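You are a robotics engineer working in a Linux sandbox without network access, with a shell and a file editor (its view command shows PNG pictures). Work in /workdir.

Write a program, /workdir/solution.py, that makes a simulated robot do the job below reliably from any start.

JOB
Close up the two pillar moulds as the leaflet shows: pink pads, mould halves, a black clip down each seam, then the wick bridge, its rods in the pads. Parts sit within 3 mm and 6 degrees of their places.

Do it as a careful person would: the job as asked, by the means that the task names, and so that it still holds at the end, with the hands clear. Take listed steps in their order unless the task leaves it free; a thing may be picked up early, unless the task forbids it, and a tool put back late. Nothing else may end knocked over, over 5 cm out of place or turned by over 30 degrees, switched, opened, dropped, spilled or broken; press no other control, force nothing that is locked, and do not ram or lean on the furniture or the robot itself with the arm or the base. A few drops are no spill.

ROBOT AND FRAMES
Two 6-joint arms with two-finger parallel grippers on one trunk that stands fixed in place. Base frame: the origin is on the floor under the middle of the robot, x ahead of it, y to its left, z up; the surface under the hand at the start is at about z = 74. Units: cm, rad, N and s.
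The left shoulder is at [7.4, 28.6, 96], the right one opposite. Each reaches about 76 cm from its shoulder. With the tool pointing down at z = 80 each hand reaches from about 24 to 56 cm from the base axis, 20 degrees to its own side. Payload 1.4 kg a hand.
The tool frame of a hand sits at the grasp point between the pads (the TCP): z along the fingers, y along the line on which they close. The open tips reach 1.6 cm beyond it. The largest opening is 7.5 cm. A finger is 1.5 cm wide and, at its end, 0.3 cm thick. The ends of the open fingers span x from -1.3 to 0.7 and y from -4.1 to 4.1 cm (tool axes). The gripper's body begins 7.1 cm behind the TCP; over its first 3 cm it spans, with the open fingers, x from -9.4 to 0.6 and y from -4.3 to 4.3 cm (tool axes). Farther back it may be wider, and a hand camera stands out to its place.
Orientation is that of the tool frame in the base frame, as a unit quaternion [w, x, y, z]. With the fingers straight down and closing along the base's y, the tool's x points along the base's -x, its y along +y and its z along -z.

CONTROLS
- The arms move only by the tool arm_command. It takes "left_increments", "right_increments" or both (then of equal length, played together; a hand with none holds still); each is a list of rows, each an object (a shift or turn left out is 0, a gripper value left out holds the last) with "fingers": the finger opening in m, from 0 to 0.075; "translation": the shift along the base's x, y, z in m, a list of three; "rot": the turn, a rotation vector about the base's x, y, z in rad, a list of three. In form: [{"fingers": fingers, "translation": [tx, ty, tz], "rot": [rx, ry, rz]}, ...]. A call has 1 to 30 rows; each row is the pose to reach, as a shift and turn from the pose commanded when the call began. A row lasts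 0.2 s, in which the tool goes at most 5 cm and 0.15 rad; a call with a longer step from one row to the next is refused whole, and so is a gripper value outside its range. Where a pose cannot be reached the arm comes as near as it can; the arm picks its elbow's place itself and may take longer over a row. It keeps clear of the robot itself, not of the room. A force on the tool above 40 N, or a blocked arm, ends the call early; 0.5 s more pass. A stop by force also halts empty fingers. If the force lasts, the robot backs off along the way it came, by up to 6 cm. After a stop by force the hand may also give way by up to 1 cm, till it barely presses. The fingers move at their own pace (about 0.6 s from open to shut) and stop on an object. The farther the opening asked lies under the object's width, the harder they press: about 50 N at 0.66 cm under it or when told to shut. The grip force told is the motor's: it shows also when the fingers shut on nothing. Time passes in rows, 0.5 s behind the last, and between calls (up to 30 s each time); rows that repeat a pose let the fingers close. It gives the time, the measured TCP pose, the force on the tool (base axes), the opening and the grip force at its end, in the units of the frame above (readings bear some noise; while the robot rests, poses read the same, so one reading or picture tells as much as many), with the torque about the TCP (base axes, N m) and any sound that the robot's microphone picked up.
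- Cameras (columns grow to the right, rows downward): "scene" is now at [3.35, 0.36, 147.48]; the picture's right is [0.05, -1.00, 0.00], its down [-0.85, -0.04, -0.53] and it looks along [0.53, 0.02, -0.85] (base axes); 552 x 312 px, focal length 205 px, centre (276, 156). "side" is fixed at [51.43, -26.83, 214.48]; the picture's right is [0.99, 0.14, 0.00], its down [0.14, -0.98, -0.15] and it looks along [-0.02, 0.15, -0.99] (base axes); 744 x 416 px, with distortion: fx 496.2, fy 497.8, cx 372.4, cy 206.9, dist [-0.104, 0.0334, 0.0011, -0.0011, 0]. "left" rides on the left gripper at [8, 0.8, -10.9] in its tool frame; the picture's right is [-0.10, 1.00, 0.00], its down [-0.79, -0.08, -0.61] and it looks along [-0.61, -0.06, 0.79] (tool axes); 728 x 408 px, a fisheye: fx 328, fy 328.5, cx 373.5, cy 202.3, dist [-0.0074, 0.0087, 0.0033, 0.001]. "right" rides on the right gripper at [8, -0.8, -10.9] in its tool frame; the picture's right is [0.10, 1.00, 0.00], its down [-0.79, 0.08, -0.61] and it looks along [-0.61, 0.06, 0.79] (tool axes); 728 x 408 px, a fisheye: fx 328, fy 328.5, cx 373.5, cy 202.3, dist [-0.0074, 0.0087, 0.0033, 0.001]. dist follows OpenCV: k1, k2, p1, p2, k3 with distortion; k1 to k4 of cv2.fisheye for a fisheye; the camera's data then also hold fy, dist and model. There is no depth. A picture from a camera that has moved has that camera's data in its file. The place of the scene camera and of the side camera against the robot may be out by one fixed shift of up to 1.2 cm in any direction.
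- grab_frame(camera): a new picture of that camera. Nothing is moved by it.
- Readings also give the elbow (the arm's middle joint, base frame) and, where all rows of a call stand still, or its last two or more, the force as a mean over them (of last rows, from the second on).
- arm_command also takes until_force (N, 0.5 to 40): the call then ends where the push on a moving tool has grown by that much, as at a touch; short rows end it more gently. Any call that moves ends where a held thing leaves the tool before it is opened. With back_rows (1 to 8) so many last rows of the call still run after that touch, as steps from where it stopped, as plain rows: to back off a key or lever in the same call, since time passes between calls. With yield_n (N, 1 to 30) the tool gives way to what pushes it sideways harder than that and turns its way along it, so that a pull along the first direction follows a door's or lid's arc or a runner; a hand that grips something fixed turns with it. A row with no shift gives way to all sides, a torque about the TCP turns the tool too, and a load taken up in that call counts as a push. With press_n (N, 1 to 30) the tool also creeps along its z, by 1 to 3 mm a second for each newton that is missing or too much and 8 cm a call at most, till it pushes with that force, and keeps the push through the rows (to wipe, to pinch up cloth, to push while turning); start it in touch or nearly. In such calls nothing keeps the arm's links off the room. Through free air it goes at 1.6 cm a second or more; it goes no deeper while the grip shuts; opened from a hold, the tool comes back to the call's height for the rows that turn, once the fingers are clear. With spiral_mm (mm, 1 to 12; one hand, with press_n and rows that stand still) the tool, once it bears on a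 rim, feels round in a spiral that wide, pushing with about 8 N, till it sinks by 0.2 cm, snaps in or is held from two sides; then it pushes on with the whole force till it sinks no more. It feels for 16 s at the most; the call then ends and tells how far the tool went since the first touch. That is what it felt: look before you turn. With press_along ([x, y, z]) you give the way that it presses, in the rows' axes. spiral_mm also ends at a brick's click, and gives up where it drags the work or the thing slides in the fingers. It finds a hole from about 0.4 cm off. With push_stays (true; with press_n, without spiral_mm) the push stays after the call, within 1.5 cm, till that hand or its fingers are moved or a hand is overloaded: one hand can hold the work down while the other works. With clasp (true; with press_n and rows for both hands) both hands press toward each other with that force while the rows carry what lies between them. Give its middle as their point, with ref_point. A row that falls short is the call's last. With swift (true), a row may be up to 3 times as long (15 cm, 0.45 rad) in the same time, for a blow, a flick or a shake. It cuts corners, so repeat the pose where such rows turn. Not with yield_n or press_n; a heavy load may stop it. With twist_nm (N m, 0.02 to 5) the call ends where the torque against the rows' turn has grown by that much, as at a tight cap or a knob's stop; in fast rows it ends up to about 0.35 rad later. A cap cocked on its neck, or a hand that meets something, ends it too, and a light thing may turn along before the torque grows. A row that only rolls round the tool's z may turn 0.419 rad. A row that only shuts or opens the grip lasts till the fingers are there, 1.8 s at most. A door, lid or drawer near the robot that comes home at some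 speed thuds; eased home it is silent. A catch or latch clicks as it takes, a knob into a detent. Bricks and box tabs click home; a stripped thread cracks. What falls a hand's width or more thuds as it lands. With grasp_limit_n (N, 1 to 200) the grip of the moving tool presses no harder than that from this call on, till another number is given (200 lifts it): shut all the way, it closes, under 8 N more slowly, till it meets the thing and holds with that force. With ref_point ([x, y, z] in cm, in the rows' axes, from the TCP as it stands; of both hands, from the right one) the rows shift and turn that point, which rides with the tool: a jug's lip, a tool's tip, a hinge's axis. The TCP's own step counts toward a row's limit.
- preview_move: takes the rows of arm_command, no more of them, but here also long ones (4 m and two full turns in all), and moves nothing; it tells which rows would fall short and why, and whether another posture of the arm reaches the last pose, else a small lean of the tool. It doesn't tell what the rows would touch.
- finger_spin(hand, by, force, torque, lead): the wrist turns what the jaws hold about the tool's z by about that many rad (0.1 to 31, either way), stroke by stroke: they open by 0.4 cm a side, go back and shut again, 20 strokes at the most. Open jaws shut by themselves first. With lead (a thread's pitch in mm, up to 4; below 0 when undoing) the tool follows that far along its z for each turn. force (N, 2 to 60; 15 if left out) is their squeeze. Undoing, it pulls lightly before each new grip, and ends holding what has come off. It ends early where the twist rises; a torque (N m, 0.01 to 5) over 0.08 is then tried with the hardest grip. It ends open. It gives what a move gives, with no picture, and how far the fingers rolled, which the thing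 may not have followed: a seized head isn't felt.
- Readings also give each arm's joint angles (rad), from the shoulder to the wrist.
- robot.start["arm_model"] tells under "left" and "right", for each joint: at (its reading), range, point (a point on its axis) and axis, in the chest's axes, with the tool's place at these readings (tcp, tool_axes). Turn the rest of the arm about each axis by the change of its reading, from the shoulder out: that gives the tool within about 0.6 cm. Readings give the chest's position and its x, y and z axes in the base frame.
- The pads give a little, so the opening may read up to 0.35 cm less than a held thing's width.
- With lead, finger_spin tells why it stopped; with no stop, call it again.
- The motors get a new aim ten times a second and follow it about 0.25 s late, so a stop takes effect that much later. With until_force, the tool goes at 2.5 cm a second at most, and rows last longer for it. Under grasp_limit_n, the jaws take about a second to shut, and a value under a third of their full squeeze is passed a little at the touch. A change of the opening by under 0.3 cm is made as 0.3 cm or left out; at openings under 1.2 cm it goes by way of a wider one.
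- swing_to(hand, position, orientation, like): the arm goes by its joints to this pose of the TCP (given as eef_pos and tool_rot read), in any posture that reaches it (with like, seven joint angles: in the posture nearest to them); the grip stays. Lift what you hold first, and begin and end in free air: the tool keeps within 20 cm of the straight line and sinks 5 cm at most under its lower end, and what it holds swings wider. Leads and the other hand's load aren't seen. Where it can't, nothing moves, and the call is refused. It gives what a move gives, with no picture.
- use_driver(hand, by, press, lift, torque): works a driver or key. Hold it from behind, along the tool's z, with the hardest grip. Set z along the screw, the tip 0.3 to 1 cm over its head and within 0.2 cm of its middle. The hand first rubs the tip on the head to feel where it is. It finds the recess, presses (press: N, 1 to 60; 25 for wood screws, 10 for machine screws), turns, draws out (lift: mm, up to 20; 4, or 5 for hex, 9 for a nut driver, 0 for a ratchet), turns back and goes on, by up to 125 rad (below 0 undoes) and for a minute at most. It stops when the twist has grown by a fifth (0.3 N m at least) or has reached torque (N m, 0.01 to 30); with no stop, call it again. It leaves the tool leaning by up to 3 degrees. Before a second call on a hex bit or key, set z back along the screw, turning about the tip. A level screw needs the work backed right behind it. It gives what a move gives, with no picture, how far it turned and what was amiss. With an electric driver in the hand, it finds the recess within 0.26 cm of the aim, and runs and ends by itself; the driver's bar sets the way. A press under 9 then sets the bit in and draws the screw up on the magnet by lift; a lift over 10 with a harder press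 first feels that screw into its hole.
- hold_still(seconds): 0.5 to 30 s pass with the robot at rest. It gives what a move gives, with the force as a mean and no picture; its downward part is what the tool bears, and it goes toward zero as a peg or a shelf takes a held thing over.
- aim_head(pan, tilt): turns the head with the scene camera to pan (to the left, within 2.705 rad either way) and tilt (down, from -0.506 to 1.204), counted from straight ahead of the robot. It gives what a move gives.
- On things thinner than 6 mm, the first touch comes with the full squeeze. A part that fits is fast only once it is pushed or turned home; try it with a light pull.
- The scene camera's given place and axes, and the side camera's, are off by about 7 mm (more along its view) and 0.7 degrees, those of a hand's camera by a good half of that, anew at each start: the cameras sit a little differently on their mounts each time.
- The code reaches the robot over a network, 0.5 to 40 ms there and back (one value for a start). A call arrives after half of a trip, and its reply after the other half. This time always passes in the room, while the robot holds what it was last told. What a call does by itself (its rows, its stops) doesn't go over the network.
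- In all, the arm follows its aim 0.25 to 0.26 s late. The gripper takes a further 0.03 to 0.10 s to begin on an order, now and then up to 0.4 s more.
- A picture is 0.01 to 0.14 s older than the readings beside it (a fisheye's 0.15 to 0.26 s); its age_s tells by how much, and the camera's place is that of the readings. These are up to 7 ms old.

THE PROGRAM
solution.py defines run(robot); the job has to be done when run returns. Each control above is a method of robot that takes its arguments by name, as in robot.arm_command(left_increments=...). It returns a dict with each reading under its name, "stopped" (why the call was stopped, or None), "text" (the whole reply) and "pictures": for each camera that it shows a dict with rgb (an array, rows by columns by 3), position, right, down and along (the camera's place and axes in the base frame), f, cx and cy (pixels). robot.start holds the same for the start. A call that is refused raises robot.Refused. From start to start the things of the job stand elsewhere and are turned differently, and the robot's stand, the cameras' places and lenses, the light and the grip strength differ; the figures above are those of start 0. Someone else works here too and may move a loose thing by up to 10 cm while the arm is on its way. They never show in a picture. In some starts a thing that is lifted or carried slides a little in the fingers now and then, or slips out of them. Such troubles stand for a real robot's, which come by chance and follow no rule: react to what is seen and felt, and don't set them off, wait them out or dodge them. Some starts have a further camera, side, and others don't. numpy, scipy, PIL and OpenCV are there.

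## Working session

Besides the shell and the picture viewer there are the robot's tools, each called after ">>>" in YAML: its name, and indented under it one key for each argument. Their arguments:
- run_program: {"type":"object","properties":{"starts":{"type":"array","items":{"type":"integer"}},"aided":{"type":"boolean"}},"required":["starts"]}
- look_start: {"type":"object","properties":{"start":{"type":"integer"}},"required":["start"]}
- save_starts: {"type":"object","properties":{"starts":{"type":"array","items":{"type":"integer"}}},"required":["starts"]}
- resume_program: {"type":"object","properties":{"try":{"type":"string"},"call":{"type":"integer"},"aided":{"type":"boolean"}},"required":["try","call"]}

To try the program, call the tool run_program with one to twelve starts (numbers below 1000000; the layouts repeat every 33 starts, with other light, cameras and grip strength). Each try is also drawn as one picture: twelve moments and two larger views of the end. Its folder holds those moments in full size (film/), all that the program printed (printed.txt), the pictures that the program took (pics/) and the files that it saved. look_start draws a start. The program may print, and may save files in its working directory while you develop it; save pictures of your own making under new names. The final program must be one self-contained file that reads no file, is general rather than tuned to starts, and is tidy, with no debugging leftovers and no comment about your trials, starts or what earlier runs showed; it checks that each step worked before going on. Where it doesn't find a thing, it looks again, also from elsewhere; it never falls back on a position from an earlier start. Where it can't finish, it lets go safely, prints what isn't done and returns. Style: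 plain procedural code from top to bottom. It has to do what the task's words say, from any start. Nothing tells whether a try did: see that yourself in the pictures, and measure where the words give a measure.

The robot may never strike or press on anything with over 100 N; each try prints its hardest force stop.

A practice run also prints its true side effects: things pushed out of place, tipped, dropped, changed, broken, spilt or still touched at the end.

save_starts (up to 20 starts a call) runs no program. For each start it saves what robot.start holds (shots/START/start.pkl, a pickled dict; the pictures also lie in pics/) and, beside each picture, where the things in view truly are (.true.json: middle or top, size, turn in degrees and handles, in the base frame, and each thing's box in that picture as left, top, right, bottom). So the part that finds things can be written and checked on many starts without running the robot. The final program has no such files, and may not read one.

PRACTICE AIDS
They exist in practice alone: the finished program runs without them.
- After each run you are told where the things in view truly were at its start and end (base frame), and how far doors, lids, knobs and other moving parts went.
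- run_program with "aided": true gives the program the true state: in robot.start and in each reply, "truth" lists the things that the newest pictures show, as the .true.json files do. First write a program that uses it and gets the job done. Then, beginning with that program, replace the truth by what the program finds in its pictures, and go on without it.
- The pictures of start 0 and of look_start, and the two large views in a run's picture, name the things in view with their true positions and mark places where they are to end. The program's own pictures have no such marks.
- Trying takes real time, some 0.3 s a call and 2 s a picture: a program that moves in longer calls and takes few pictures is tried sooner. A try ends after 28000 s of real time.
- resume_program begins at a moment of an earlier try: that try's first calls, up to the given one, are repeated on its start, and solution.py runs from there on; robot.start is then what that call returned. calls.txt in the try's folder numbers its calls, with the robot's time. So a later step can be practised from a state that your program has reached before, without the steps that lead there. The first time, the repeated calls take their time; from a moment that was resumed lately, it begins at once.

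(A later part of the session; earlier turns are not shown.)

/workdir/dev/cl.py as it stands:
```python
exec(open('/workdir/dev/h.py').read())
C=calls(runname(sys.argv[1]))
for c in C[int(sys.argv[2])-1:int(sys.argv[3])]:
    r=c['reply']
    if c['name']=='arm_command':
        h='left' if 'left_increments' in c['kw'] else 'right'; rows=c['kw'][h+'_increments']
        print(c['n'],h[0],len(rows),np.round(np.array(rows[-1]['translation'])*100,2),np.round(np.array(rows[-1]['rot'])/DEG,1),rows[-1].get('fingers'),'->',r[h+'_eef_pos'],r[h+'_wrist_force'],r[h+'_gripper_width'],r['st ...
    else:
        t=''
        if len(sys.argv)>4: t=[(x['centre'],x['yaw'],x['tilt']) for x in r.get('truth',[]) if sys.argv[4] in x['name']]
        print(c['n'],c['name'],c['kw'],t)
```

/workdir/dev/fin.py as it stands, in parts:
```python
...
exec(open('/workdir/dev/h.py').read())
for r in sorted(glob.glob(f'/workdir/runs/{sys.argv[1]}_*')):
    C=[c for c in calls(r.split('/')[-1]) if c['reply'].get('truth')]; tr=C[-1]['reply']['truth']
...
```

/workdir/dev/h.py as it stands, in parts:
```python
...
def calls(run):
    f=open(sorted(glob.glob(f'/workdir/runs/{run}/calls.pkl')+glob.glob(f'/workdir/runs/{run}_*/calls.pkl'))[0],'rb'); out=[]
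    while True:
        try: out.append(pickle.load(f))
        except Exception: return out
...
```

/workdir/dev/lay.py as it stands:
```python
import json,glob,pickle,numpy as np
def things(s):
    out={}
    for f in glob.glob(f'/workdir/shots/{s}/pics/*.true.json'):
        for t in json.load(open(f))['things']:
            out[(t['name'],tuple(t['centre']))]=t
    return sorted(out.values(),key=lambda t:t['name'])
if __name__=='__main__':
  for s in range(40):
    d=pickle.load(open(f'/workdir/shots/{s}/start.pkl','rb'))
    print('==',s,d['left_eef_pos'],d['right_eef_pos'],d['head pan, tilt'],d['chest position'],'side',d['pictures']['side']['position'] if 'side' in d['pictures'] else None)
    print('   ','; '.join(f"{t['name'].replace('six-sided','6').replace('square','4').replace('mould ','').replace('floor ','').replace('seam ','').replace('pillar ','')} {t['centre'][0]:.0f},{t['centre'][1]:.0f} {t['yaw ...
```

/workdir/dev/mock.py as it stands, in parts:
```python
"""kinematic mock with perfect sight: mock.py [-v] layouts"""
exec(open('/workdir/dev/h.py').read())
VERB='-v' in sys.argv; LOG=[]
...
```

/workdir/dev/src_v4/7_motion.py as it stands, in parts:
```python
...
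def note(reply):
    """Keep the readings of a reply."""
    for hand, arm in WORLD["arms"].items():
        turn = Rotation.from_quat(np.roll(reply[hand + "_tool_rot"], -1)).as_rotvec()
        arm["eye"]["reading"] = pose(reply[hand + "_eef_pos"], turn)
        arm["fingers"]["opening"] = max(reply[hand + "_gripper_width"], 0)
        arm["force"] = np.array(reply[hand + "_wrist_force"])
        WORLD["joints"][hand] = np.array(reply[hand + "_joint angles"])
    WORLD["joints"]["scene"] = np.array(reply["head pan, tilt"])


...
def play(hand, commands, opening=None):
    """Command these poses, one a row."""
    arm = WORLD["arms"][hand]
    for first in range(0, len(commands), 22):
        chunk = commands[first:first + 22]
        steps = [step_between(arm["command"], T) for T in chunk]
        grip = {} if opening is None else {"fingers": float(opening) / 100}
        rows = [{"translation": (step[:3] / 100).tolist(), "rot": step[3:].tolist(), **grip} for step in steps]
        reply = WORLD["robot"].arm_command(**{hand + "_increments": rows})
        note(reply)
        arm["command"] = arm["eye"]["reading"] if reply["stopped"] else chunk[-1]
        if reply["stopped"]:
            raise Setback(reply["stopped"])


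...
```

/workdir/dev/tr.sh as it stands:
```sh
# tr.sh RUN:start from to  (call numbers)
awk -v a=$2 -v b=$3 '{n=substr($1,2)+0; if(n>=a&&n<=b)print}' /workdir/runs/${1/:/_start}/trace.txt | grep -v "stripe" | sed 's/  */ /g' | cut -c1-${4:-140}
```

>>> run_program:
  starts: [1,4,10,11,12,25,13,14,15,16,17,18]
  aided: true

```text
start 1: the program ran to its end; ended at 783 s after 514 calls; force stops 0; side effects: none; picture: runs/012_start1/film.png
truly, at the start (base frame, cm): pillar mould base middle [54.4, -20.5, 75.2], turned -135.0 degrees; six-sided floor pad middle [72.2, -5.3, 75.2], turned 3.0 degrees; six-sided mould half middle [56.7, 0.7, 78.5], turned 95.0 degrees; six-sided mould half middle [76.5, -14.1, 78.5], turned -110.0 degrees; square floor pad middle [34.0, -35.5, 75.2], turned 150.0 degrees; square mould half middle [62.5, -34.4, 78.5], turned -113.0 degrees; square mould half middle [45.2, -12.2, 78.5], turned 5.0 degrees; seam clip middle [29.0, -55.5, 76.2], turned -39.0 degrees; seam clip middle [36.7, -29.5, 76.2], turned 37.0 degrees; seam clip middle [51.8, -55.9, 76.2], turned 33.0 degrees; seam clip middle [43.1, -35.0, 76.2], turned 17.0 degrees; wick bridge middle [75.2, 11.9, 79.7], turned -37.0 degrees
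truly, at the end (base frame, cm): pillar mould base middle [54.5, -20.5, 75.2], turned -135.0 degrees; six-sided floor pad middle [59.3, -15.7, 76.2], turned -15.0 degrees; six-sided mould half middle [60.2, -16.6, 80.1], turned -135.0 degrees; six-sided mould half middle [58.4, -14.8, 80.1], turned 45.0 degrees; square floor pad middle [49.7, -25.3, 76.2], turned 135.0 degrees; square mould half middle [50.8, -26.5, 80.1], turned -135.0 degrees; square mould half middle [48.5, -24.2, 80.1], turned 45.0 degrees; seam clip middle [46.2, -28.8, 82.8], turned -135.0 degrees; seam clip middle [53.0, -22.0, 82.8], turned 45.0 degrees; seam clip middle [62.7, -12.3, 82.8], turned 45.0 degrees; seam clip middle [55.9, -19.1, 82.8], turned -135.0 degrees; wick bridge middle [54.5, -20.6, 81.2], turned -135.0 degrees
six-sided pad: the hand meets something
front square half: something has been moved
front square half: the hand meets something
Both moulds are closed up.

start 4: the program ran to its end; ended at 700 s after 476 calls; force stops 0; side effects: none; picture: runs/012_start4/film.png
truly, at the start (base frame, cm): pillar mould base middle [55.2, 11.9, 75.2], turned 49.0 degrees; six-sided floor pad middle [36.1, 23.4, 75.2], turned -137.0 degrees; six-sided mould half middle [62.2, 32.4, 78.5], turned -122.0 degrees; six-sided mould half middle [37.3, 33.4, 78.5], turned -62.0 degrees; square floor pad middle [36.1, 7.0, 75.2], turned -25.0 degrees; square mould half middle [37.2, -23.8, 78.5], turned -84.0 degrees; square mould half middle [58.0, -12.2, 78.5], turned -156.0 degrees; seam clip middle [68.8, -9.3, 76.2], turned -116.0 degrees; seam clip middle [72.7, -18.4, 76.2], turned -34.0 degrees; seam clip middle [50.2, -8.5, 76.2], turned 35.0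 degrees; seam clip middle [42.9, -10.9, 76.2], turned 166.0 degrees; wick bridge middle [43.8, 47.5, 79.7], turned -14.0 degrees; rod block middle [43.8, 47.4, 76.0], turned -14.0 degrees
truly, at the end (base frame, cm): pillar mould base middle [55.2, 11.9, 75.2], turned 49.0 degrees; six-sided floor pad middle [50.8, 6.8, 76.2], turned 169.0 degrees; six-sided mould half middle [49.9, 7.6, 80.1], turned 49.0 degrees; six-sided mould half middle [51.8, 6.0, 80.1], turned -131.0 degrees; square floor pad middle [59.7, 17.0, 76.2], turned 49.0 degrees; square mould half middle [60.9, 15.9, 80.1], turned -131.0 degrees; square mould half middle [58.5, 18.1, 80.1], turned 49.0 degrees; seam clip middle [56.6, 13.4, 82.8], turned -131.0 degrees; seam clip middle [62.9, 20.6, 82.8], turned 51.0 degrees; seam clip middle [54.0, 10.4, 82.8], turned 49.0 degrees; seam clip middle [47.7, 3.1, 82.8], turned -131.0 degrees; wick bridge middle [55.2, 11.8, 81.2], turned -131.0 degrees; rod block middle [43.8, 47.4, 76.0], turned -14.0 degrees
Both moulds are closed up.

start 10: the program ran to its end; ended at 749 s after 491 calls; force stops 0; side effects: none; picture: runs/012_start10/film.png
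truly, at the start (base frame, cm): pillar mould base middle [50.8, 8.6, 75.2], turned -75.0 degrees; six-sided floor pad middle [23.9, 41.4, 75.2], turned -141.0 degrees; six-sided mould half middle [31.5, 19.1, 78.5], turned 172.0 degrees; six-sided mould half middle [48.0, 30.8, 78.5], turned -7.0 degrees; square floor pad middle [29.1, 3.0, 75.2], turned -147.0 degrees; square mould half middle [36.6, -12.3, 78.5], turned 167.0 degrees; square mould half middle [54.9, -18.6, 78.5], turned 128.0 degrees; seam clip middle [41.9, -33.4, 76.2], turned 80.0 degrees; seam clip middle [28.7, -10.2, 76.2], turned 150.0 degrees; seam clip middle [63.1, -24.5, 76.2], turned 35.0 degrees; seam clip middle [27.0, -19.3, 76.2], turned -165.0 degrees; wick bridge middle [41.4, 41.1, 79.7], turned -24.0 degrees; rod block middle [41.3, 41.0, 76.0], turned -24.0 degrees; yellow square pillar middle [74.0, -24.0, 77.6], turned -39.0 degrees; leaflet middle [75.6, 6.1, 87.3], turned -87.0 degrees
truly, at the end (base frame, cm): pillar mould base middle [50.8, 8.6, 75.2], turned -75.0 degrees; six-sided floor pad middle [49.0, 15.2, 76.2], turned -135.0 degrees; six-sided mould half middle [47.8, 14.9, 80.1], turned 105.0 degrees; six-sided mould half middle [50.2, 15.5, 80.1], turned -75.0 degrees; square floor pad middle [52.6, 2.0, 76.2], turned -75.0 degrees; square mould half middle [50.9, 1.6, 80.1], turned 105.0 degrees; square mould half middle [54.1, 2.5, 80.1], turned -75.0 degrees; seam clip middle [53.8, -2.7, 82.8], turned -75.0 degrees; seam clip middle [50.2, 10.5, 82.8], turned -75.0 degrees; seam clip middle [51.2, 6.7, 82.8], turned 105.0 degrees; seam clip middle [47.8, 19.9, 82.8], turned 104.0 degrees; wick bridge middle [50.8, 8.6, 81.2], turned -75.0 degrees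; rod block middle [41.3, 41.0, 76.0], turned -24.0 degrees
wick bridge: the hand meets something
wick bridge: it is not in its seat
Both moulds are closed up.

start 11: the program ran to its end; ended at 530 s after 335 calls; force stops 0; side effects: none; picture: runs/012_start11/film.png
truly, at the start (base frame, cm): pillar mould base middle [37.3, -3.3, 75.2], turned -82.0 degrees; six-sided floor pad middle [24.2, 19.4, 75.2], turned 22.0 degrees; six-sided mould half middle [21.2, 0.4, 78.5], turned 35.0 degrees; six-sided mould half middle [37.1, 19.5, 78.5], turned -167.0 degrees; square floor pad middle [44.0, -23.6, 75.2], turned 139.0 degrees; square mould half middle [23.9, -22.7, 78.5], turned 70.0 degrees; square mould half middle [46.8, -43.6, 78.5], turned -163.0 degrees; seam clip middle [18.0, -29.0, 76.2], turned -83.0 degrees; seam clip middle [26.8, -34.3, 76.2], turned 156.0 degrees; seam clip middle [32.5, -24.2, 76.2], turned -35.0 degrees; seam clip middle [52.9, -29.1, 76.2], turned -69.0 degrees; wick bridge middle [43.5, 38.0, 79.7], turned -32.0 degrees; leaflet middle [64.9, 2.1, 87.3], turned -84.0 degrees; yellow square pillar middle [69.0, -34.0, 77.6], turned -39.0 degrees; rod block middle [43.4, 37.9, 76.0], turned -32.0 degrees
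truly, at the end (base frame, cm): pillar mould base middle [37.3, -3.3, 75.2], turned -82.0 degrees; six-sided floor pad middle [36.3, 3.4, 76.2], turned -142.0 degrees; six-sided mould half middle [37.6, 3.5, 80.1], turned -83.0 degrees; six-sided mould half middle [35.1, 3.2, 80.1], turned 97.0 degrees; square floor pad middle [38.2, -10.1, 76.2], turned -172.0 degrees; square mould half middle [39.8, -9.9, 80.1], turned -82.0 degrees; square mould half middle [36.6, -10.3, 80.1], turned 98.0 degrees; seam clip middle [35.8, 8.1, 82.8], turned 97.0 degrees; seam clip middle [38.9, -14.9, 82.8], turned -82.0 degrees; seam clip middle [37.0, -1.4, 82.8], turned -83.0 degrees; seam clip middle [37.6, -5.4, 82.8], turned 98.0 degrees; wick bridge middle [37.4, -3.3, 81.2], turned -82.0 degrees; rod block middle [43.4, 37.9, 76.0], turned -32.0 degrees
Both moulds are closed up.

start 12: the program ran to its end; ended at 884 s after 531 calls; force stops 0; side effects: none; picture: runs/012_start12/film.png
truly, at the start (base frame, cm): pillar mould base middle [36.6, 9.7, 75.2], turned 47.0 degrees; six-sided floor pad middle [42.7, 32.0, 75.2], turned 159.0 degrees; six-sided mould half middle [61.8, 25.1, 78.5], turned 42.0 degrees; six-sided mould half middle [57.1, 10.9, 78.5], turned -70.0 degrees; square floor pad middle [29.2, -13.0, 75.2], turned 71.0 degrees; square mould half middle [49.1, -10.6, 78.5], turned 85.0 degrees; square mould half middle [52.1, -19.7, 78.5], turned 11.0 degrees; seam clip middle [44.6, -29.0, 76.2], turned 112.0 degrees; seam clip middle [39.4, -27.0, 76.2], turned -46.0 degrees; seam clip middle [53.8, -37.8, 76.2], turned -68.0 degrees; seam clip middle [52.8, -0.4, 76.2], turned -171.0 degrees; wick bridge middle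 [41.1, 46.4, 79.7], turned 9.0 degrees; rod block middle [41.2, 46.3, 76.0], turned 9.0 degrees
truly, at the end (base frame, cm): pillar mould base middle [36.6, 9.7, 75.2], turned 47.0 degrees; six-sided floor pad middle [31.9, 4.8, 76.2], turned -72.0 degrees; six-sided mould half middle [40.9, 2.8, 75.9], turned 48.0 degrees; six-sided mould half middle [31.0, 5.6, 80.1], turned 48.0 degrees; square floor pad middle [41.3, 14.6, 76.2], turned -43.0 degrees; square mould half middle [40.1, 15.7, 80.1], turned 47.0 degrees; square mould half middle [52.1, -19.7, 78.5], turned 11.0 degrees; seam clip middle [44.6, -29.0, 76.2], turned 112.0 degrees; seam clip middle [39.4, -27.0, 76.2], turned -46.0 degrees; seam clip middle [53.8, -37.8, 76.2], turned -68.0 degrees; seam clip middle [52.8, -0.4, 76.2], turned -171.0 degrees; wick bridge middle [41.1, 46.4, 79.7], turned 9.0 degrees; rod block middle [41.2, 46.3, 76.0], turned 9.0 degrees
front six-sided half: the hand meets something
front six-sided half: it doesn't sit right
front six-sided half: it doesn't sit right
front six-sided half: something has been moved
front six-sided half: no half is to be seen
front six-sided half: no half is to be seen
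front six-sided half: no half is to be seen
front six-sided half: no half is to be seen
front six-sided half: no half is to be seen
front six-sided half: no half is to be seen
front six-sided half: no half is to be seen
front six-sided half: no half is to be seen
front six-sided half: no half is to be seen
front six-sided half: no half is to be seen
Not done: front six-sided half, front square half, six-sided mould's inner clip, square mould's inner clip, six-sided mould's outer clip, square mould's outer clip, wick bridge

start 25: the program ran to its end; ended at 749 s after 491 calls; force stops 0; side effects: none; picture: runs/012_start25/film.png
truly, at the start (base frame, cm): pillar mould base middle [57.1, 16.6, 75.2], turned -93.0 degrees; six-sided floor pad middle [43.3, 42.3, 75.2], turned 48.0 degrees; six-sided mould half middle [42.3, 21.7, 78.5], turned 179.0 degrees; six-sided mould half middle [52.1, 38.9, 78.5], turned 103.0 degrees; square floor pad middle [56.5, -25.1, 75.2], turned 20.0 degrees; square mould half middle [54.1, -14.8, 78.5], turned -79.0 degrees; square mould half middle [62.4, -6.4, 78.5], turned 93.0 degrees; seam clip middle [44.2, -18.4, 76.2], turned 155.0 degrees; seam clip middle [48.1, -4.3, 76.2], turned -53.0 degrees; seam clip middle [67.8, -1.7, 76.2], turned 124.0 degrees; seam clip middle [46.5, 2.1, 76.2], turned 97.0 degrees; wick bridge middle [54.5, 54.0, 79.7], turned 11.0 degrees
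truly, at the end (base frame, cm): pillar mould base middle [57.1, 16.6, 75.2], turned -93.0 degrees; six-sided floor pad middle [57.5, 23.4, 76.2], turned 27.0 degrees; six-sided mould half middle [58.8, 23.3, 80.1], turned -94.0 degrees; six-sided mould half middle [56.3, 23.5, 80.1], turned 87.0 degrees; square floor pad middle [56.7, 9.9, 76.2], turned 177.0 degrees; square mould half middle [55.0, 10.0, 80.1], turned 87.0 degrees; square mould half middle [58.3, 9.8, 80.1], turned -93.0 degrees; seam clip middle [56.4, 5.1, 82.8], turned -93.0 degrees; seam clip middle [56.9, 14.7, 82.8], turned 87.0 degrees; seam clip middle [57.8, 28.1, 82.8], turned 87.0 degrees; seam clip middle [57.2, 18.6, 82.8], turned -92.0 degrees; wick bridge middle [57.1, 16.6, 81.2], turned -93.0 degrees; rod block middle [54.4, 53.8, 76.0], turned 11.0 degrees
Both moulds are closed up.

start 13: the program ran to its end; ended at 698 s after 455 calls; force stops 0; side effects: none; picture: runs/012_start13/film.png
truly, at the start (base frame, cm): pillar mould base middle [42.6, -4.6, 75.2], turned 35.0 degrees; six-sided floor pad middle [43.1, 12.7, 75.2], turned 107.0 degrees; six-sided mould half middle [53.3, 15.7, 78.5], turned -162.0 degrees; six-sided mould half middle [53.0, 30.8, 78.5], turned 42.0 degrees; square floor pad middle [41.6, -36.0, 75.2], turned 85.0 degrees; square mould half middle [40.5, -23.7, 78.5], turned -176.0 degrees; square mould half middle [63.6, -35.1, 78.5], turned 48.0 degrees; seam clip middle [29.9, -28.6, 76.2], turned 166.0 degrees; seam clip middle [29.2, -56.7, 76.2], turned -178.0 degrees; seam clip middle [52.5, -25.9, 76.2], turned -154.0 degrees; seam clip middle [47.4, -42.0, 76.2], turned -59.0 degrees; wick bridge middle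 [34.3, 29.7, 79.7], turned 20.0 degrees; rod block middle [34.3, 29.6, 76.0], turned 20.0 degrees
truly, at the end (base frame, cm): pillar mould base middle [42.6, -4.6, 75.2], turned 35.0 degrees; six-sided floor pad middle [36.9, -8.5, 76.2], turned -85.0 degrees; six-sided mould half middle [36.2, -7.5, 80.1], turned 35.0 degrees; six-sided mould half middle [37.7, -9.6, 80.1], turned -145.0 degrees; square floor pad middle [48.1, -0.7, 76.2], turned 125.0 degrees; square mould half middle [47.2, 0.6, 80.1], turned 35.0 degrees; square mould half middle [49.1, -2.1, 80.1], turned -145.0 degrees; seam clip middle [44.3, -3.6, 82.8], turned -145.0 degrees; seam clip middle [52.2, 2.0, 82.8], turned 35.0 degrees; seam clip middle [40.9, -5.8, 82.8], turned 35.0 degrees; seam clip middle [33.0, -11.4, 82.8], turned -145.0 degrees; wick bridge middle [42.6, -4.6, 81.2], turned -145.0 degrees; rod block middle [34.3, 29.6, 76.0], turned 20.0 degrees
Both moulds are closed up.

start 14: the program ran to its end; ended at 599 s after 394 calls; force stops 0; side effects: none; picture: runs/012_start14/film.png
truly, at the start (base frame, cm): pillar mould base middle [35.0, 7.3, 75.2], turned 131.0 degrees; six-sided floor pad middle [27.1, 26.0, 75.2], turned 60.0 degrees; six-sided mould half middle [52.7, 9.3, 78.5], turned -112.0 degrees; six-sided mould half middle [50.5, 31.9, 78.5], turned 121.0 degrees; square floor pad middle [53.0, -17.4, 75.2], turned 160.0 degrees; square mould half middle [36.1, -15.9, 78.5], turned 36.0 degrees; square mould half middle [24.2, -25.3, 78.5], turned 164.0 degrees; seam clip middle [51.3, -4.7, 76.2], turned 115.0 degrees; seam clip middle [45.1, -31.7, 76.2], turned -6.0 degrees; seam clip middle [50.9, 1.0, 76.2], turned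 -175.0 degrees; seam clip middle [36.9, -22.8, 76.2], turned 166.0 degrees; wick bridge middle [44.1, 41.6, 79.7], turned -2.0 degrees; rod block middle [44.1, 41.5, 76.0], turned -2.0 degrees; leaflet middle [68.8, 3.5, 87.3], turned -91.0 degrees
truly, at the end (base frame, cm): pillar mould base middle [35.0, 7.3, 75.2], turned 131.0 degrees; six-sided floor pad middle [39.5, 2.2, 76.2], turned -49.0 degrees; six-sided mould half middle [38.6, 1.3, 80.1], turned 131.0 degrees; six-sided mould half middle [40.4, 3.0, 80.1], turned -49.0 degrees; square floor pad middle [30.5, 12.4, 76.2], turned -139.0 degrees; square mould half middle [29.3, 11.3, 80.1], turned 131.0 degrees; square mould half middle [31.7, 13.5, 80.1], turned -49.0 degrees; seam clip middle [42.7, -1.4, 82.8], turned -49.0 degrees; seam clip middle [27.4, 16.0, 82.8], turned 131.0 degrees; seam clip middle [33.7, 8.7, 82.8], turned -49.0 degrees; seam clip middle [36.3, 5.7, 82.8], turned 131.0 degrees; wick bridge middle [35.0, 7.3, 81.2], turned -48.0 degrees; rod block middle [44.1, 41.5, 76.0], turned -2.0 degrees
square mould's inner clip: it doesn't sit right
Both moulds are closed up.

start 15: the program ran to its end; ended at 799 s after 479 calls; force stops 0; side effects: none; picture: runs/012_start15/film.png
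truly, at the start (base frame, cm): pillar mould base middle [33.5, -5.5, 75.2], turned -97.0 degrees; six-sided floor pad middle [47.0, 21.8, 75.2], turned -173.0 degrees; six-sided mould half middle [54.6, 7.1, 78.5], turned 74.0 degrees; six-sided mould half middle [36.5, 23.3, 78.5], turned 166.0 degrees; square floor pad middle [47.3, 9.2, 75.2], turned -7.0 degrees; square mould half middle [59.4, -30.9, 78.5], turned -24.0 degrees; square mould half middle [38.5, -33.7, 78.5], turned -178.0 degrees; seam clip middle [26.5, -50.5, 76.2], turned -134.0 degrees; seam clip middle [28.2, -30.8, 76.2], turned 8.0 degrees; seam clip middle [55.5, -5.9, 76.2], turned 61.0 degrees; seam clip middle [42.5, -22.6, 76.2], turned -68.0 degrees; wick bridge middle [41.3, 35.1, 79.7], turned 25.0 degrees; rod block middle [41.4, 35.0, 76.0], turned 25.0 degrees
truly, at the end (base frame, cm): pillar mould base middle [33.5, -5.5, 75.2], turned -97.0 degrees; six-sided floor pad middle [34.4, 1.2, 76.2], turned 84.0 degrees; six-sided mould half middle [35.6, 1.1, 80.1], turned -96.0 degrees; six-sided mould half middle [33.1, 1.3, 80.1], turned 84.0 degrees; square floor pad middle [32.7, -12.3, 76.2], turned 173.0 degrees; square mould half middle [31.0, -12.1, 80.1], turned 83.0 degrees; square mould half middle [34.2, -12.5, 80.1], turned -97.0 degrees; seam clip middle [34.8, 6.0, 82.8], turned 91.0 degrees; seam clip middle [28.2, -30.8, 76.2], turned 8.0 degrees; seam clip middle [33.3, -7.6, 82.8], turned 84.0 degrees; seam clip middle [34.0, -3.6, 82.8], turned -94.0 degrees; wick bridge middle [41.3, 35.1, 79.7], turned 25.0 degrees; rod block middle [41.4, 35.0, 76.0], turned 25.0 degrees
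square mould's outer clip: something has been moved
square mould's outer clip: something has been moved
square mould's outer clip: something has been moved
square mould's outer clip: something has been moved
square mould's outer clip: something has been moved
square mould's outer clip: something has been moved
six-sided mould's inner clip: the hand meets something
six-sided mould's inner clip: the hand meets something
six-sided mould's inner clip: the hand meets something
six-sided mould's inner clip: the hand meets something
six-sided mould's inner clip: the part is not as it seemed
six-sided mould's inner clip: the part is not as it seemed
six-sided mould's inner clip: the fingers missed the part
six-sided mould's inner clip: the hand meets something
six-sided mould's inner clip: the part is not as it seemed
six-sided mould's inner clip: the part is not as it seemed
six-sided mould's inner clip: something has been moved
six-sided mould's inner clip: something has been moved
Not done: six-sided mould's inner clip, square mould's inner clip, six-sided mould's outer clip, square mould's outer clip, wick bridge

start 16: the program ran to its end; ended at 725 s after 468 calls; force stops 0; side effects: none; picture: runs/012_start16/film.png
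truly, at the start (base frame, cm): pillar mould base middle [47.2, 24.3, 75.2], turned -74.0 degrees; six-sided floor pad middle [30.9, 42.9, 75.2], turned -88.0 degrees; six-sided mould half middle [46.2, 45.5, 78.5], turned 154.0 degrees; six-sided mould half middle [62.0, 30.3, 78.5], turned -109.0 degrees; square floor pad middle [32.5, -12.1, 75.2], turned -66.0 degrees; square mould half middle [31.0, 24.6, 78.5], turned -125.0 degrees; square mould half middle [41.9, -25.9, 78.5], turned -44.0 degrees; seam clip middle [55.2, 5.8, 76.2], turned 110.0 degrees; seam clip middle [49.2, -6.2, 76.2], turned -33.0 degrees; seam clip middle [55.3, -9.0, 76.2], turned 68.0 degrees; seam clip middle [52.8, -14.0, 76.2], turned 128.0 degrees; wick bridge middle [49.9, 59.7, 79.7], turned -19.0 degrees; leaflet middle [76.7, 26.3, 87.3], turned -89.0 degrees
truly, at the end (base frame, cm): pillar mould base middle [47.2, 24.3, 75.2], turned -74.0 degrees; six-sided floor pad middle [45.4, 30.9, 76.2], turned 106.0 degrees; six-sided mould half middle [44.1, 30.5, 80.1], turned 106.0 degrees; six-sided mould half middle [46.5, 31.2, 80.1], turned -74.0 degrees; square floor pad middle [49.1, 17.8, 76.2], turned -164.0 degrees; square mould half middle [50.7, 18.2, 80.1], turned -74.0 degrees; square mould half middle [47.6, 17.3, 80.1], turned 106.0 degrees; seam clip middle [46.6, 26.2, 82.8], turned -74.0 degrees; seam clip middle [47.8, 22.3, 82.8], turned 106.0 degrees; seam clip middle [44.0, 35.4, 82.8], turned 105.0 degrees; seam clip middle [50.5, 13.1, 82.8], turned -73.0 degrees; wick bridge middle [47.3, 24.3, 81.2], turned -74.0 degrees; rod block middle [49.8, 59.5, 76.0], turned -18.0 degrees
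rear six-sided half: something has been moved
rear square half: the hand meets something
rear square half: the hand meets something
six-sided mould's outer clip: the hand meets something
Both moulds are closed up.

start 17: the program ran to its end; ended at 764 s after 537 calls; force stops 0; side effects: pm bridge is still touched; picture: runs/012_start17/film.png
truly, at the start (base frame, cm): pillar mould base middle [44.9, -4.1, 75.2], turned 1.0 degrees; six-sided floor pad middle [53.4, 15.7, 75.2], turned -11.0 degrees; six-sided mould half middle [65.8, 8.4, 78.5], turned -70.0 degrees; six-sided mould half middle [53.4, 24.3, 78.5], turned 162.0 degrees; square floor pad middle [67.0, -19.9, 75.2], turned 157.0 degrees; square mould half middle [47.5, -27.3, 78.5], turned 110.0 degrees; square mould half middle [36.4, -38.3, 78.5], turned 143.0 degrees; seam clip middle [53.2, -25.8, 76.2], turned 89.0 degrees; seam clip middle [63.2, -28.8, 76.2], turned -25.0 degrees; seam clip middle [48.1, -13.5, 76.2], turned -69.0 degrees; seam clip middle [32.7, -27.8, 76.2], turned 85.0 degrees; wick bridge middle [51.7, 44.9, 79.7], turned 28.0 degrees
truly, at the end (base frame, cm): pillar mould base middle [44.9, -4.1, 75.2], turned 1.0 degrees; six-sided floor pad middle [38.1, -4.2, 76.2], turned 61.0 degrees; six-sided mould half middle [38.1, -3.0, 80.1], turned 1.0 degrees; six-sided mould half middle [38.2, -5.5, 80.1], turned -179.0 degrees; square floor pad middle [51.7, -4.0, 76.2], turned -179.0 degrees; square mould half middle [51.7, -2.4, 80.1], turned 1.0 degrees; square mould half middle [51.8, -5.7, 80.1], turned -179.0 degrees; seam clip middle [47.0, -4.2, 82.8], turned -179.0 degrees; seam clip middle [56.6, -4.0, 82.8], turned 2.0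 degrees; seam clip middle [43.0, -4.2, 82.8], turned 1.0 degrees; seam clip middle [33.4, -4.3, 82.8], turned -179.0 degrees; wick bridge middle [21.0, 46.5, 95.1], turned 47.0 degrees; rod block middle [51.8, 44.8, 76.0], turned 28.0 degrees
wick bridge: stopped in row 8 (left hand): the held thing left the tool; the commanded pose is now the measured one
wick bridge: the part slipped out of the fingers
wick bridge: something has been moved
wick bridge: the fingers missed the part
wick bridge: the fingers missed the part
wick bridge: the fingers missed the part
wick bridge: the fingers missed the part
wick bridge: the fingers missed the part
wick bridge: the fingers missed the part
wick bridge: the fingers missed the part
wick bridge: the fingers missed the part
wick bridge: the fingers missed the part
wick bridge: the fingers missed the part
wick bridge: the fingers missed the part
wick bridge: the fingers missed the part
letting go: the hand meets something
Not done: wick bridge

start 18: the program ran to its end; ended at 692 s after 449 calls; force stops 0; side effects: none; picture: runs/012_start18/film.png
truly, at the start (base frame, cm): pillar mould base middle [48.4, 7.5, 75.2], turned -92.0 degrees; six-sided floor pad middle [35.1, 8.6, 75.2], turned -116.0 degrees; six-sided mould half middle [53.8, -14.4, 78.5], turned -65.0 degrees; six-sided mould half middle [55.1, 45.6, 78.5], turned -166.0 degrees; square floor pad middle [61.1, 9.2, 75.2], turned 44.0 degrees; square mould half middle [37.1, -13.9, 78.5], turned 147.0 degrees; square mould half middle [58.0, -27.7, 78.5], turned 98.0 degrees; seam clip middle [40.0, -22.7, 76.2], turned -9.0 degrees; seam clip middle [49.7, -23.8, 76.2], turned 167.0 degrees; seam clip middle [48.9, -38.1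, 76.2], turned 156.0 degrees; seam clip middle [51.5, -43.9, 76.2], turned 82.0 degrees; wick bridge middle [47.7, 32.6, 79.7], turned 9.0 degrees; rod block middle [47.7, 32.5, 76.0], turned 9.0 degrees
truly, at the end (base frame, cm): pillar mould base middle [48.4, 7.5, 75.2], turned -92.0 degrees; six-sided floor pad middle [48.6, 14.2, 76.2], turned -91.0 degrees; six-sided mould half middle [49.9, 14.2, 80.1], turned -91.0 degrees; six-sided mould half middle [47.4, 14.3, 80.1], turned 89.0 degrees; square floor pad middle [48.2, 0.6, 76.2], turned -1.0 degrees; square mould half middle [49.9, 0.6, 80.1], turned -91.0 degrees; square mould half middle [46.7, 0.7, 80.1], turned 89.0 degrees; seam clip middle [48.5, 9.4, 82.8], turned -90.0 degrees; seam clip middle [48.5, 5.4, 82.8], turned 89.0 degrees; seam clip middle [48.7, 19.0, 82.8], turned 89.0 degrees; seam clip middle [48.2, -4.2, 82.8], turned -91.0 degrees; wick bridge middle [48.5, 7.4, 81.2], turned 88.0 degrees; rod block middle [47.7, 32.5, 76.0], turned 9.0 degrees
Both moulds are closed up.
```

```bash
cd /workdir; export OMP_NUM_THREADS=1; cat > dev/t_meet.py <<'E'
exec(open('/workdir/dev/h.py').read())
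import re
for d in sorted(glob.glob(f'/workdir/runs/{sys.argv[1]}_*')):
    L=open(d+'/trace.txt').read().split('\n'); hits=[i for i,l in enumerate(L) if 'meets something' in l][:3]
    if not hits: continue
    C=calls(d.split('/')[-1])
    for i in hits:
        n=int(L[i][1:].split()[0]); c=C[n-2]; (k,rows),=c['kw'].items(); h=k.split('_')[0]; e=C[n-1]['kw'][k][-1]
        plan=[l for l in L[:i] if ' plan ' in l][-1]
        print(d.split('start')[1],n,' '.join(plan.split()[4:9]),'cmd',np.round(np.array(rows[-1]['translation'])*100,1),'lag',np.round(np.array(e['translation'])*100,1),'F',c['reply'][h+'_wrist_force'],c['reply'][h+'_eef_pos'],'|',re.sub(' +',' ',[l for l in L[:i] if 'stripe' not in l][-1])[:70])
E
python dev/t_meet.py 012
```

```text
1 43 pad6 held right tilt 0 cmd [-0.6  0.  -6.6] lag [3.  2.  4.8] F [-10.1, -2.6, 27.9] [63.65, -13.29, 85.32] | [40 p15 t78] resync 6.983037387810489 0.14850610492239427
1 255 half4 loose right tilt 28 cmd [0. 0. 0.] lag [-0.  -0.   3.5] F [-1.1, 0.1, -0.1] [55.05, -8.22, 84.63] | [249 p100 t393] resync 3.7292974755625012 0.016140633299076383
10 433 bridge held left tilt 0 cmd [ 2.1 -1.  -0.4] lag [-3.   1.9  0.4] F [-1.1, 1.0, 0.6] [49.66, 8.17, 92.2] | [431 p174 t661] miss [-0. 0. 5.] [ 29.9 -14.2 -4.5] [-2.3 -4.6 0.1]
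12 136 half6 held left tilt 0 cmd [ 0.3 -0.  -0.7] lag [-0.2  0.4  1.6] F [-1.1, 0.1, 8.4] [32.9, 2.14, 86.32] | [134 p56 t208] miss [ 0.1 -0.1 1.2] [ 4. -0.2 -7.2] [ 0.2 -1.2 1.6]
15 337 unread clip loose left tilt cmd [0. 0. 0.] lag [-0.   0.   3.5] F [-1.0, -1.0, 0.3] [38.06, 6.53, 86.47] | [330 p138 t508] plan unread clip loose left tilt 0 extra 0.0 cost 6.83
15 346 unread clip loose left tilt cmd [0. 0. 0.] lag [0.  0.  3.5] F [-0.2, -0.9, 1.6] [38.27, 6.59, 86.27] | [339 p140 t524] plan unread clip loose left tilt -12 extra 0.0 cost 6.
15 355 unread clip loose left tilt cmd [0. 0. 0.] lag [-0.   0.1  3.5] F [0.8, 0.9, 0.6] [38.48, 6.48, 86.53] | [348 p142 t539] plan unread clip loose left tilt 36 extra 0.0 cost 5.6
16 102 half4 held left tilt 0 cmd [-2.8  0.2 -5.4] lag [ 0.7 -0.2  3.1] F [-0.8, 1.4, 10.3] [49.37, 20.78, 86.42] | [98 p39 t152] plan half4 held left tilt 0 extra 0.0 cost 0.04 direct 0
16 106 half4 held left tilt 0 cmd [-0.9 -0.4 -2.6] lag [0.5 0.2 3.3] F [0.4, 1.6, 10.8] [48.57, 21.43, 86.49] | [104 p41 t162] search unread clip 0.59 [ 62.8 -19.5 74. ]
16 352 clip loose left tilt 4 cmd [0. 0. 0.] lag [-0.4  0.3  3.5] F [0.8, -0.5, -0.4] [47.21, 1.57, 81.15] | [347 p139 t540] miss [ 0. -0. 2.6] [-22.4 9.1 -25.6] [ 3.8 6. -0.5]
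17 535 bridge loose left tilt 36 cmd [ 0.1  0.1 -3.4] lag [0.7 0.1 2. ] F [-1.8, -0.6, 4.0] [52.52, 44.88, 89.26] | [531 p209 t754] slid bridge 0.71 0.91 78 [-1.5 2.6 10.6 -1.5 -3.9 0.1]
```

```bash
cd /workdir; export OMP_NUM_THREADS=1; sh dev/tr.sh 012:1 4 50 170 | grep -v "miss\|search"; python dev/cl.py 012:1 37 44; echo; sh dev/tr.sh 012:1 243 256 170| grep -v "search"; python dev/cl.py 012:1 244 255; echo;  sh dev/tr.sh 012:10 424 470 170| grep -v "search"; python dev/cl.py 012:10 425 433
```

```text
[4 p0 t8] plan pad6 loose right tilt 56 extra 0.0 cost 11.0 direct 15.65 pick 4.99 seat 2.21 [ 50. -44.]
[4 p0 t8] set aside half6 [58. 0.]
[4 p0 t8] JOB six-sided pad
[4 p0 t8] plan half6 loose right tilt 36 extra 0.0 cost 3.19 direct inf pick 0.0 seat 0.58 [ 42. -49.]
[13 p4 t30] closed 0.22
[15 p5 t32] JOB six-sided pad
[15 p5 t32] plan half6 held right tilt 0 extra 0.0 cost 2.94 direct inf pick 0.0 seat 0.85 [ 42. -49.]
[17 p6 t38] nearby unread clip 18 loose 42 0.28 42 0.44 [0.05 0.33]
[17 p6 t38] forget unread clip 18
[24 p8 t49] JOB six-sided pad
[24 p8 t49] plan pad6 loose right tilt 56 extra 0.0 cost 8.07 direct 12.72 pick 2.06 seat 2.28 [53. -5.]
[34 p13 t67] nearby base 9 loose 30 0.47 43 0.61 [0.15 0. ]
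[37 p14 t72] closed 4.22
[39 p15 t74] JOB six-sided pad
[39 p15 t74] plan pad6 held right tilt 0 extra 0 cost 6.54 direct 6.54 pick 0.0 seat 2.36 None
[40 p15 t78] resync 6.983037387810489 0.14850610492239427
[43 p16 t83] SETBACK the hand meets something
[43 p16 t83] JOB six-sided pad
[43 p16 t83] plan pad6 held right tilt 0 extra 0 cost 6.54 direct 6.54 pick 0.0 seat 2.36 None
[44 p16 t86] resync 5.7218369048205515 0.1420621830909041
[45 p17 t86] nearby half4 16 loose 14 0.37 15 0.46 [0.79 0.04]
37 r 3 [0. 0. 0.] [0. 0. 0.] 0.0 -> [71.97, -5.99, 74.8] [3.6, 1.6, -0.1] 4.22 None
38 r 8 [0. 0. 4.] [0. 0. 0.] None -> [71.98, -6.11, 78.37] [-6.1, -1.5, -0.3] 4.22 None
39 grab_frame {'camera': 'right'} 
40 r 13 [-13.04 -10.23   1.2 ] [ -0.3  -0.3 -18.3] None -> [61.25, -15.28, 87.12] [-9.2, -3.3, 17.1] 4.22 None
41 grab_frame {'camera': 'right'} 
42 r 11 [-0.64  0.   -6.62] [-2.9  5.  -1.7] None -> [63.65, -13.29, 85.32] [-10.1, -2.6, 27.9] 4.22 None
43 r 9 [3.04 1.99 4.82] [ 4.5 -6.1  0.5] None -> [64.27, -12.71, 85.49] [-9.3, -3.6, 14.9] 4.22 None
44 r 9 [-2.99 -2.03 -3.2 ] [-4.4  6.2 -0.6] None -> [58.68, -15.99, 76.79] [-3.5, -0.1, 4.7] 4.22 None

[245 p99 t383] SETBACK something has been moved
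[245 p99 t383] JOB front square half
[248 p100 t388] plan half4 loose right tilt 28 extra 0.0 cost 1.42 direct 1.42 pick 0.0 seat 0.31 None
[249 p100 t393] resync 3.7292974755625012 0.016140633299076383
[255 p101 t403] SETBACK the hand meets something
[255 p101 t403] JOB front square half
[255 p101 t403] plan half4 loose right tilt 32 extra 0.0 cost 1.59 direct 1.59 pick 0.0 seat 0.24 None
244 r 3 [0. 0. 0.] [0. 0. 0.] 0.023 -> [53.8, -7.6, 87.76] [2.6, 2.2, -0.5] 2.29 None
245 r 7 [-0.   -0.01  3.5 ] [0. 0. 0.] None -> [53.87, -7.55, 91.33] [-1.6, -0.2, -1.2] 2.29 None
246 r 18 [-31.5  -38.87  10.5 ] [ -2.4   3.9 -91.4] None -> [22.79, -46.56, 102.27] [1.3, -0.6, 1.0] 2.29 None
247 aim_head {'pan': 0.0, 'tilt': 1.0} 
248 grab_frame {'camera': 'scene'} 
249 r 19 [ 33.08  38.08 -11.62] [-6.1 -9.4  1.7] 0.023 -> [55.46, -10.73, 92.67] [-0.7, -0.8, 0.9] 2.29 None
250 grab_frame {'camera': 'right'} 
251 r 13 [ -1.44   2.06 -10.35] [-1.6  8.4  0.2] None -> [55.09, -8.03, 84.22] [-1.1, -0.6, 1.3] 2.29 None
252 r 5 [1.07 0.64 1.9 ] [ 1.5 -3.7 -0.3] None -> [55.2, -8.06, 84.99] [-2.2, -1.1, 1.6] 2.29 None
253 r 3 [ 0.11 -0.03  0.77] [ 0.2 -0.9 -0.2] None -> [55.05, -8.16, 84.7] [-0.8, -0.1, 0.3] 2.29 None
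254 r 3 [0. 0. 0.] [0. 0. 0.] 0.023 -> [55.05, -8.22, 84.63] [-1.1, 0.1, -0.1] 2.29 None
255 r 7 [-0.05 -0.03  3.49] [ 1.6 -2.9 -0. ] None -> [54.65, -8.47, 86.8] [9.8, 4.4, -0.4] 2.29 None

[425 p171 t654] nearby base 9 loose 156 0.04 143 0.39 [1.85 0.03]
[425 p171 t654] miss [-0. 0. 9.8] [-12.7 6.5 -2.4] [1.3 2. 0.4]
[427 p172 t657] miss [-0. 0. 9.8] [-6.9 1.4 -6.1] [1.3 1.5 0. ]
[429 p173 t658] miss [-0. 0. 9.8] [ 3.2 -2.7 -2.7] [ 0.6 -0. -0.1]
[431 p174 t661] miss [-0. 0. 5.] [ 29.9 -14.2 -4.5] [-2.3 -4.6 0.1]
[433 p174 t666] SETBACK the hand meets something
[433 p174 t666] JOB wick bridge
[433 p174 t666] plan bridge held left tilt 0 extra 0.0 cost 1.42 direct 1.42 pick 0.0 seat 1.2 None
[437 p176 t670] miss [-0. 0. 9.8] [-15.5 7.4 2.1] [1.2 2.2 0.4]
[439 p177 t673] miss [-0. 0. 9.8] [-26.6 12.7 -6.2] [ 2.4 4. -0.4]
[441 p178 t676] miss [-0. 0. 9.8] [-5.1 2.3 -1.3] [0.5 1. 0. ]
[443 p179 t678] miss [-0. 0. 5.] [24. -8.6 3.1] [-1.6 -4.8 0.9]
[445 p180 t681] miss [-0. 0. 5.] [13.6 -9.1 -5.2] [-1.8 -1.9 -0.8]
[447 p181 t684] miss [-0. 0. 5.] [-0.3 -0.3 1.4] [-0.1 -0.1 0.1]
[449 p182 t687] miss [-0. 0. 2.3] [ 0.3 -1. 2.3] [-0.1 -0.1 0.1]
[451 p183 t689] pressed 0 [-0.8 0.3 5.9] [0. 0.2 0. ] [ 0.9 0.1 -0.2]
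[453 p184 t692] miss [0. 0. 0.5] [-0.2 -0. -1.6] [ 0. 0.2 -0.3]
[455 p185 t694] pressed 0.0 [-0.1 -0. 1.6] [-0.1 -0.1 0.3] [-2.3 1.3 0.3]
[459 p186 t699] seated bridge [-0. 0. 0. -0. -0. 0.] 85 0.15
[459 p186 t699] SETBACK it is not in its seat
[459 p186 t699] JOB wick bridge
[460 p186 t705] resync 2.069600536463659 0.018918782352767397
[462 p187 t706] plan bridge loose left tilt 16 extra 0.3 cost 3.77 direct 3.77 pick 1.83 seat 1.13 None
[464 p188 t711] nearby bridge 21 loose 195 0.03 125 0.86 [0.89 0.08]
[466 p189 t715] miss [-0. 0. 2.6] [-1.2 2.6 3.1] [0.9 0.9 1.1]
[468 p190 t717] miss [-0. 0. 0.] [ 0.3 -0.2 -0.9] [-0.2 0.5 -0. ]
[469 p190 t719] closed 1.51
425 grab_frame {'camera': 'left'} 
426 l 9 [-0.91  0.41 -0.22] [1.3 2.  0.4] None -> [50.96, 7.7, 97.72] [1.0, 0.1, -1.6] 1.5 None
427 grab_frame {'camera': 'left'} 
428 l 9 [-0.41 -0.1  -0.6 ] [1.3 1.5 0. ] None -> [50.23, 8.0, 97.36] [2.5, -0.7, -0.9] 1.5 None
429 grab_frame {'camera': 'left'} 
430 l 10 [ 0.61 -0.51 -5.06] [ 1.3  1.5 -0.1] None -> [48.76, 8.51, 92.53] [2.0, -0.5, 0.9] 1.5 None
431 grab_frame {'camera': 'left'} 
432 l 10 [ 2.14 -0.98 -0.41] [-2.3 -4.6  0.1] None -> [49.66, 8.17, 92.2] [-1.1, 1.0, 0.6] 1.5 None
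433 l 6 [-2.99  1.87  0.37] [ 2.1  6.1 -0.2] None -> [47.87, 9.15, 92.04] [9.2, -4.1, 1.7] 1.5 None
```

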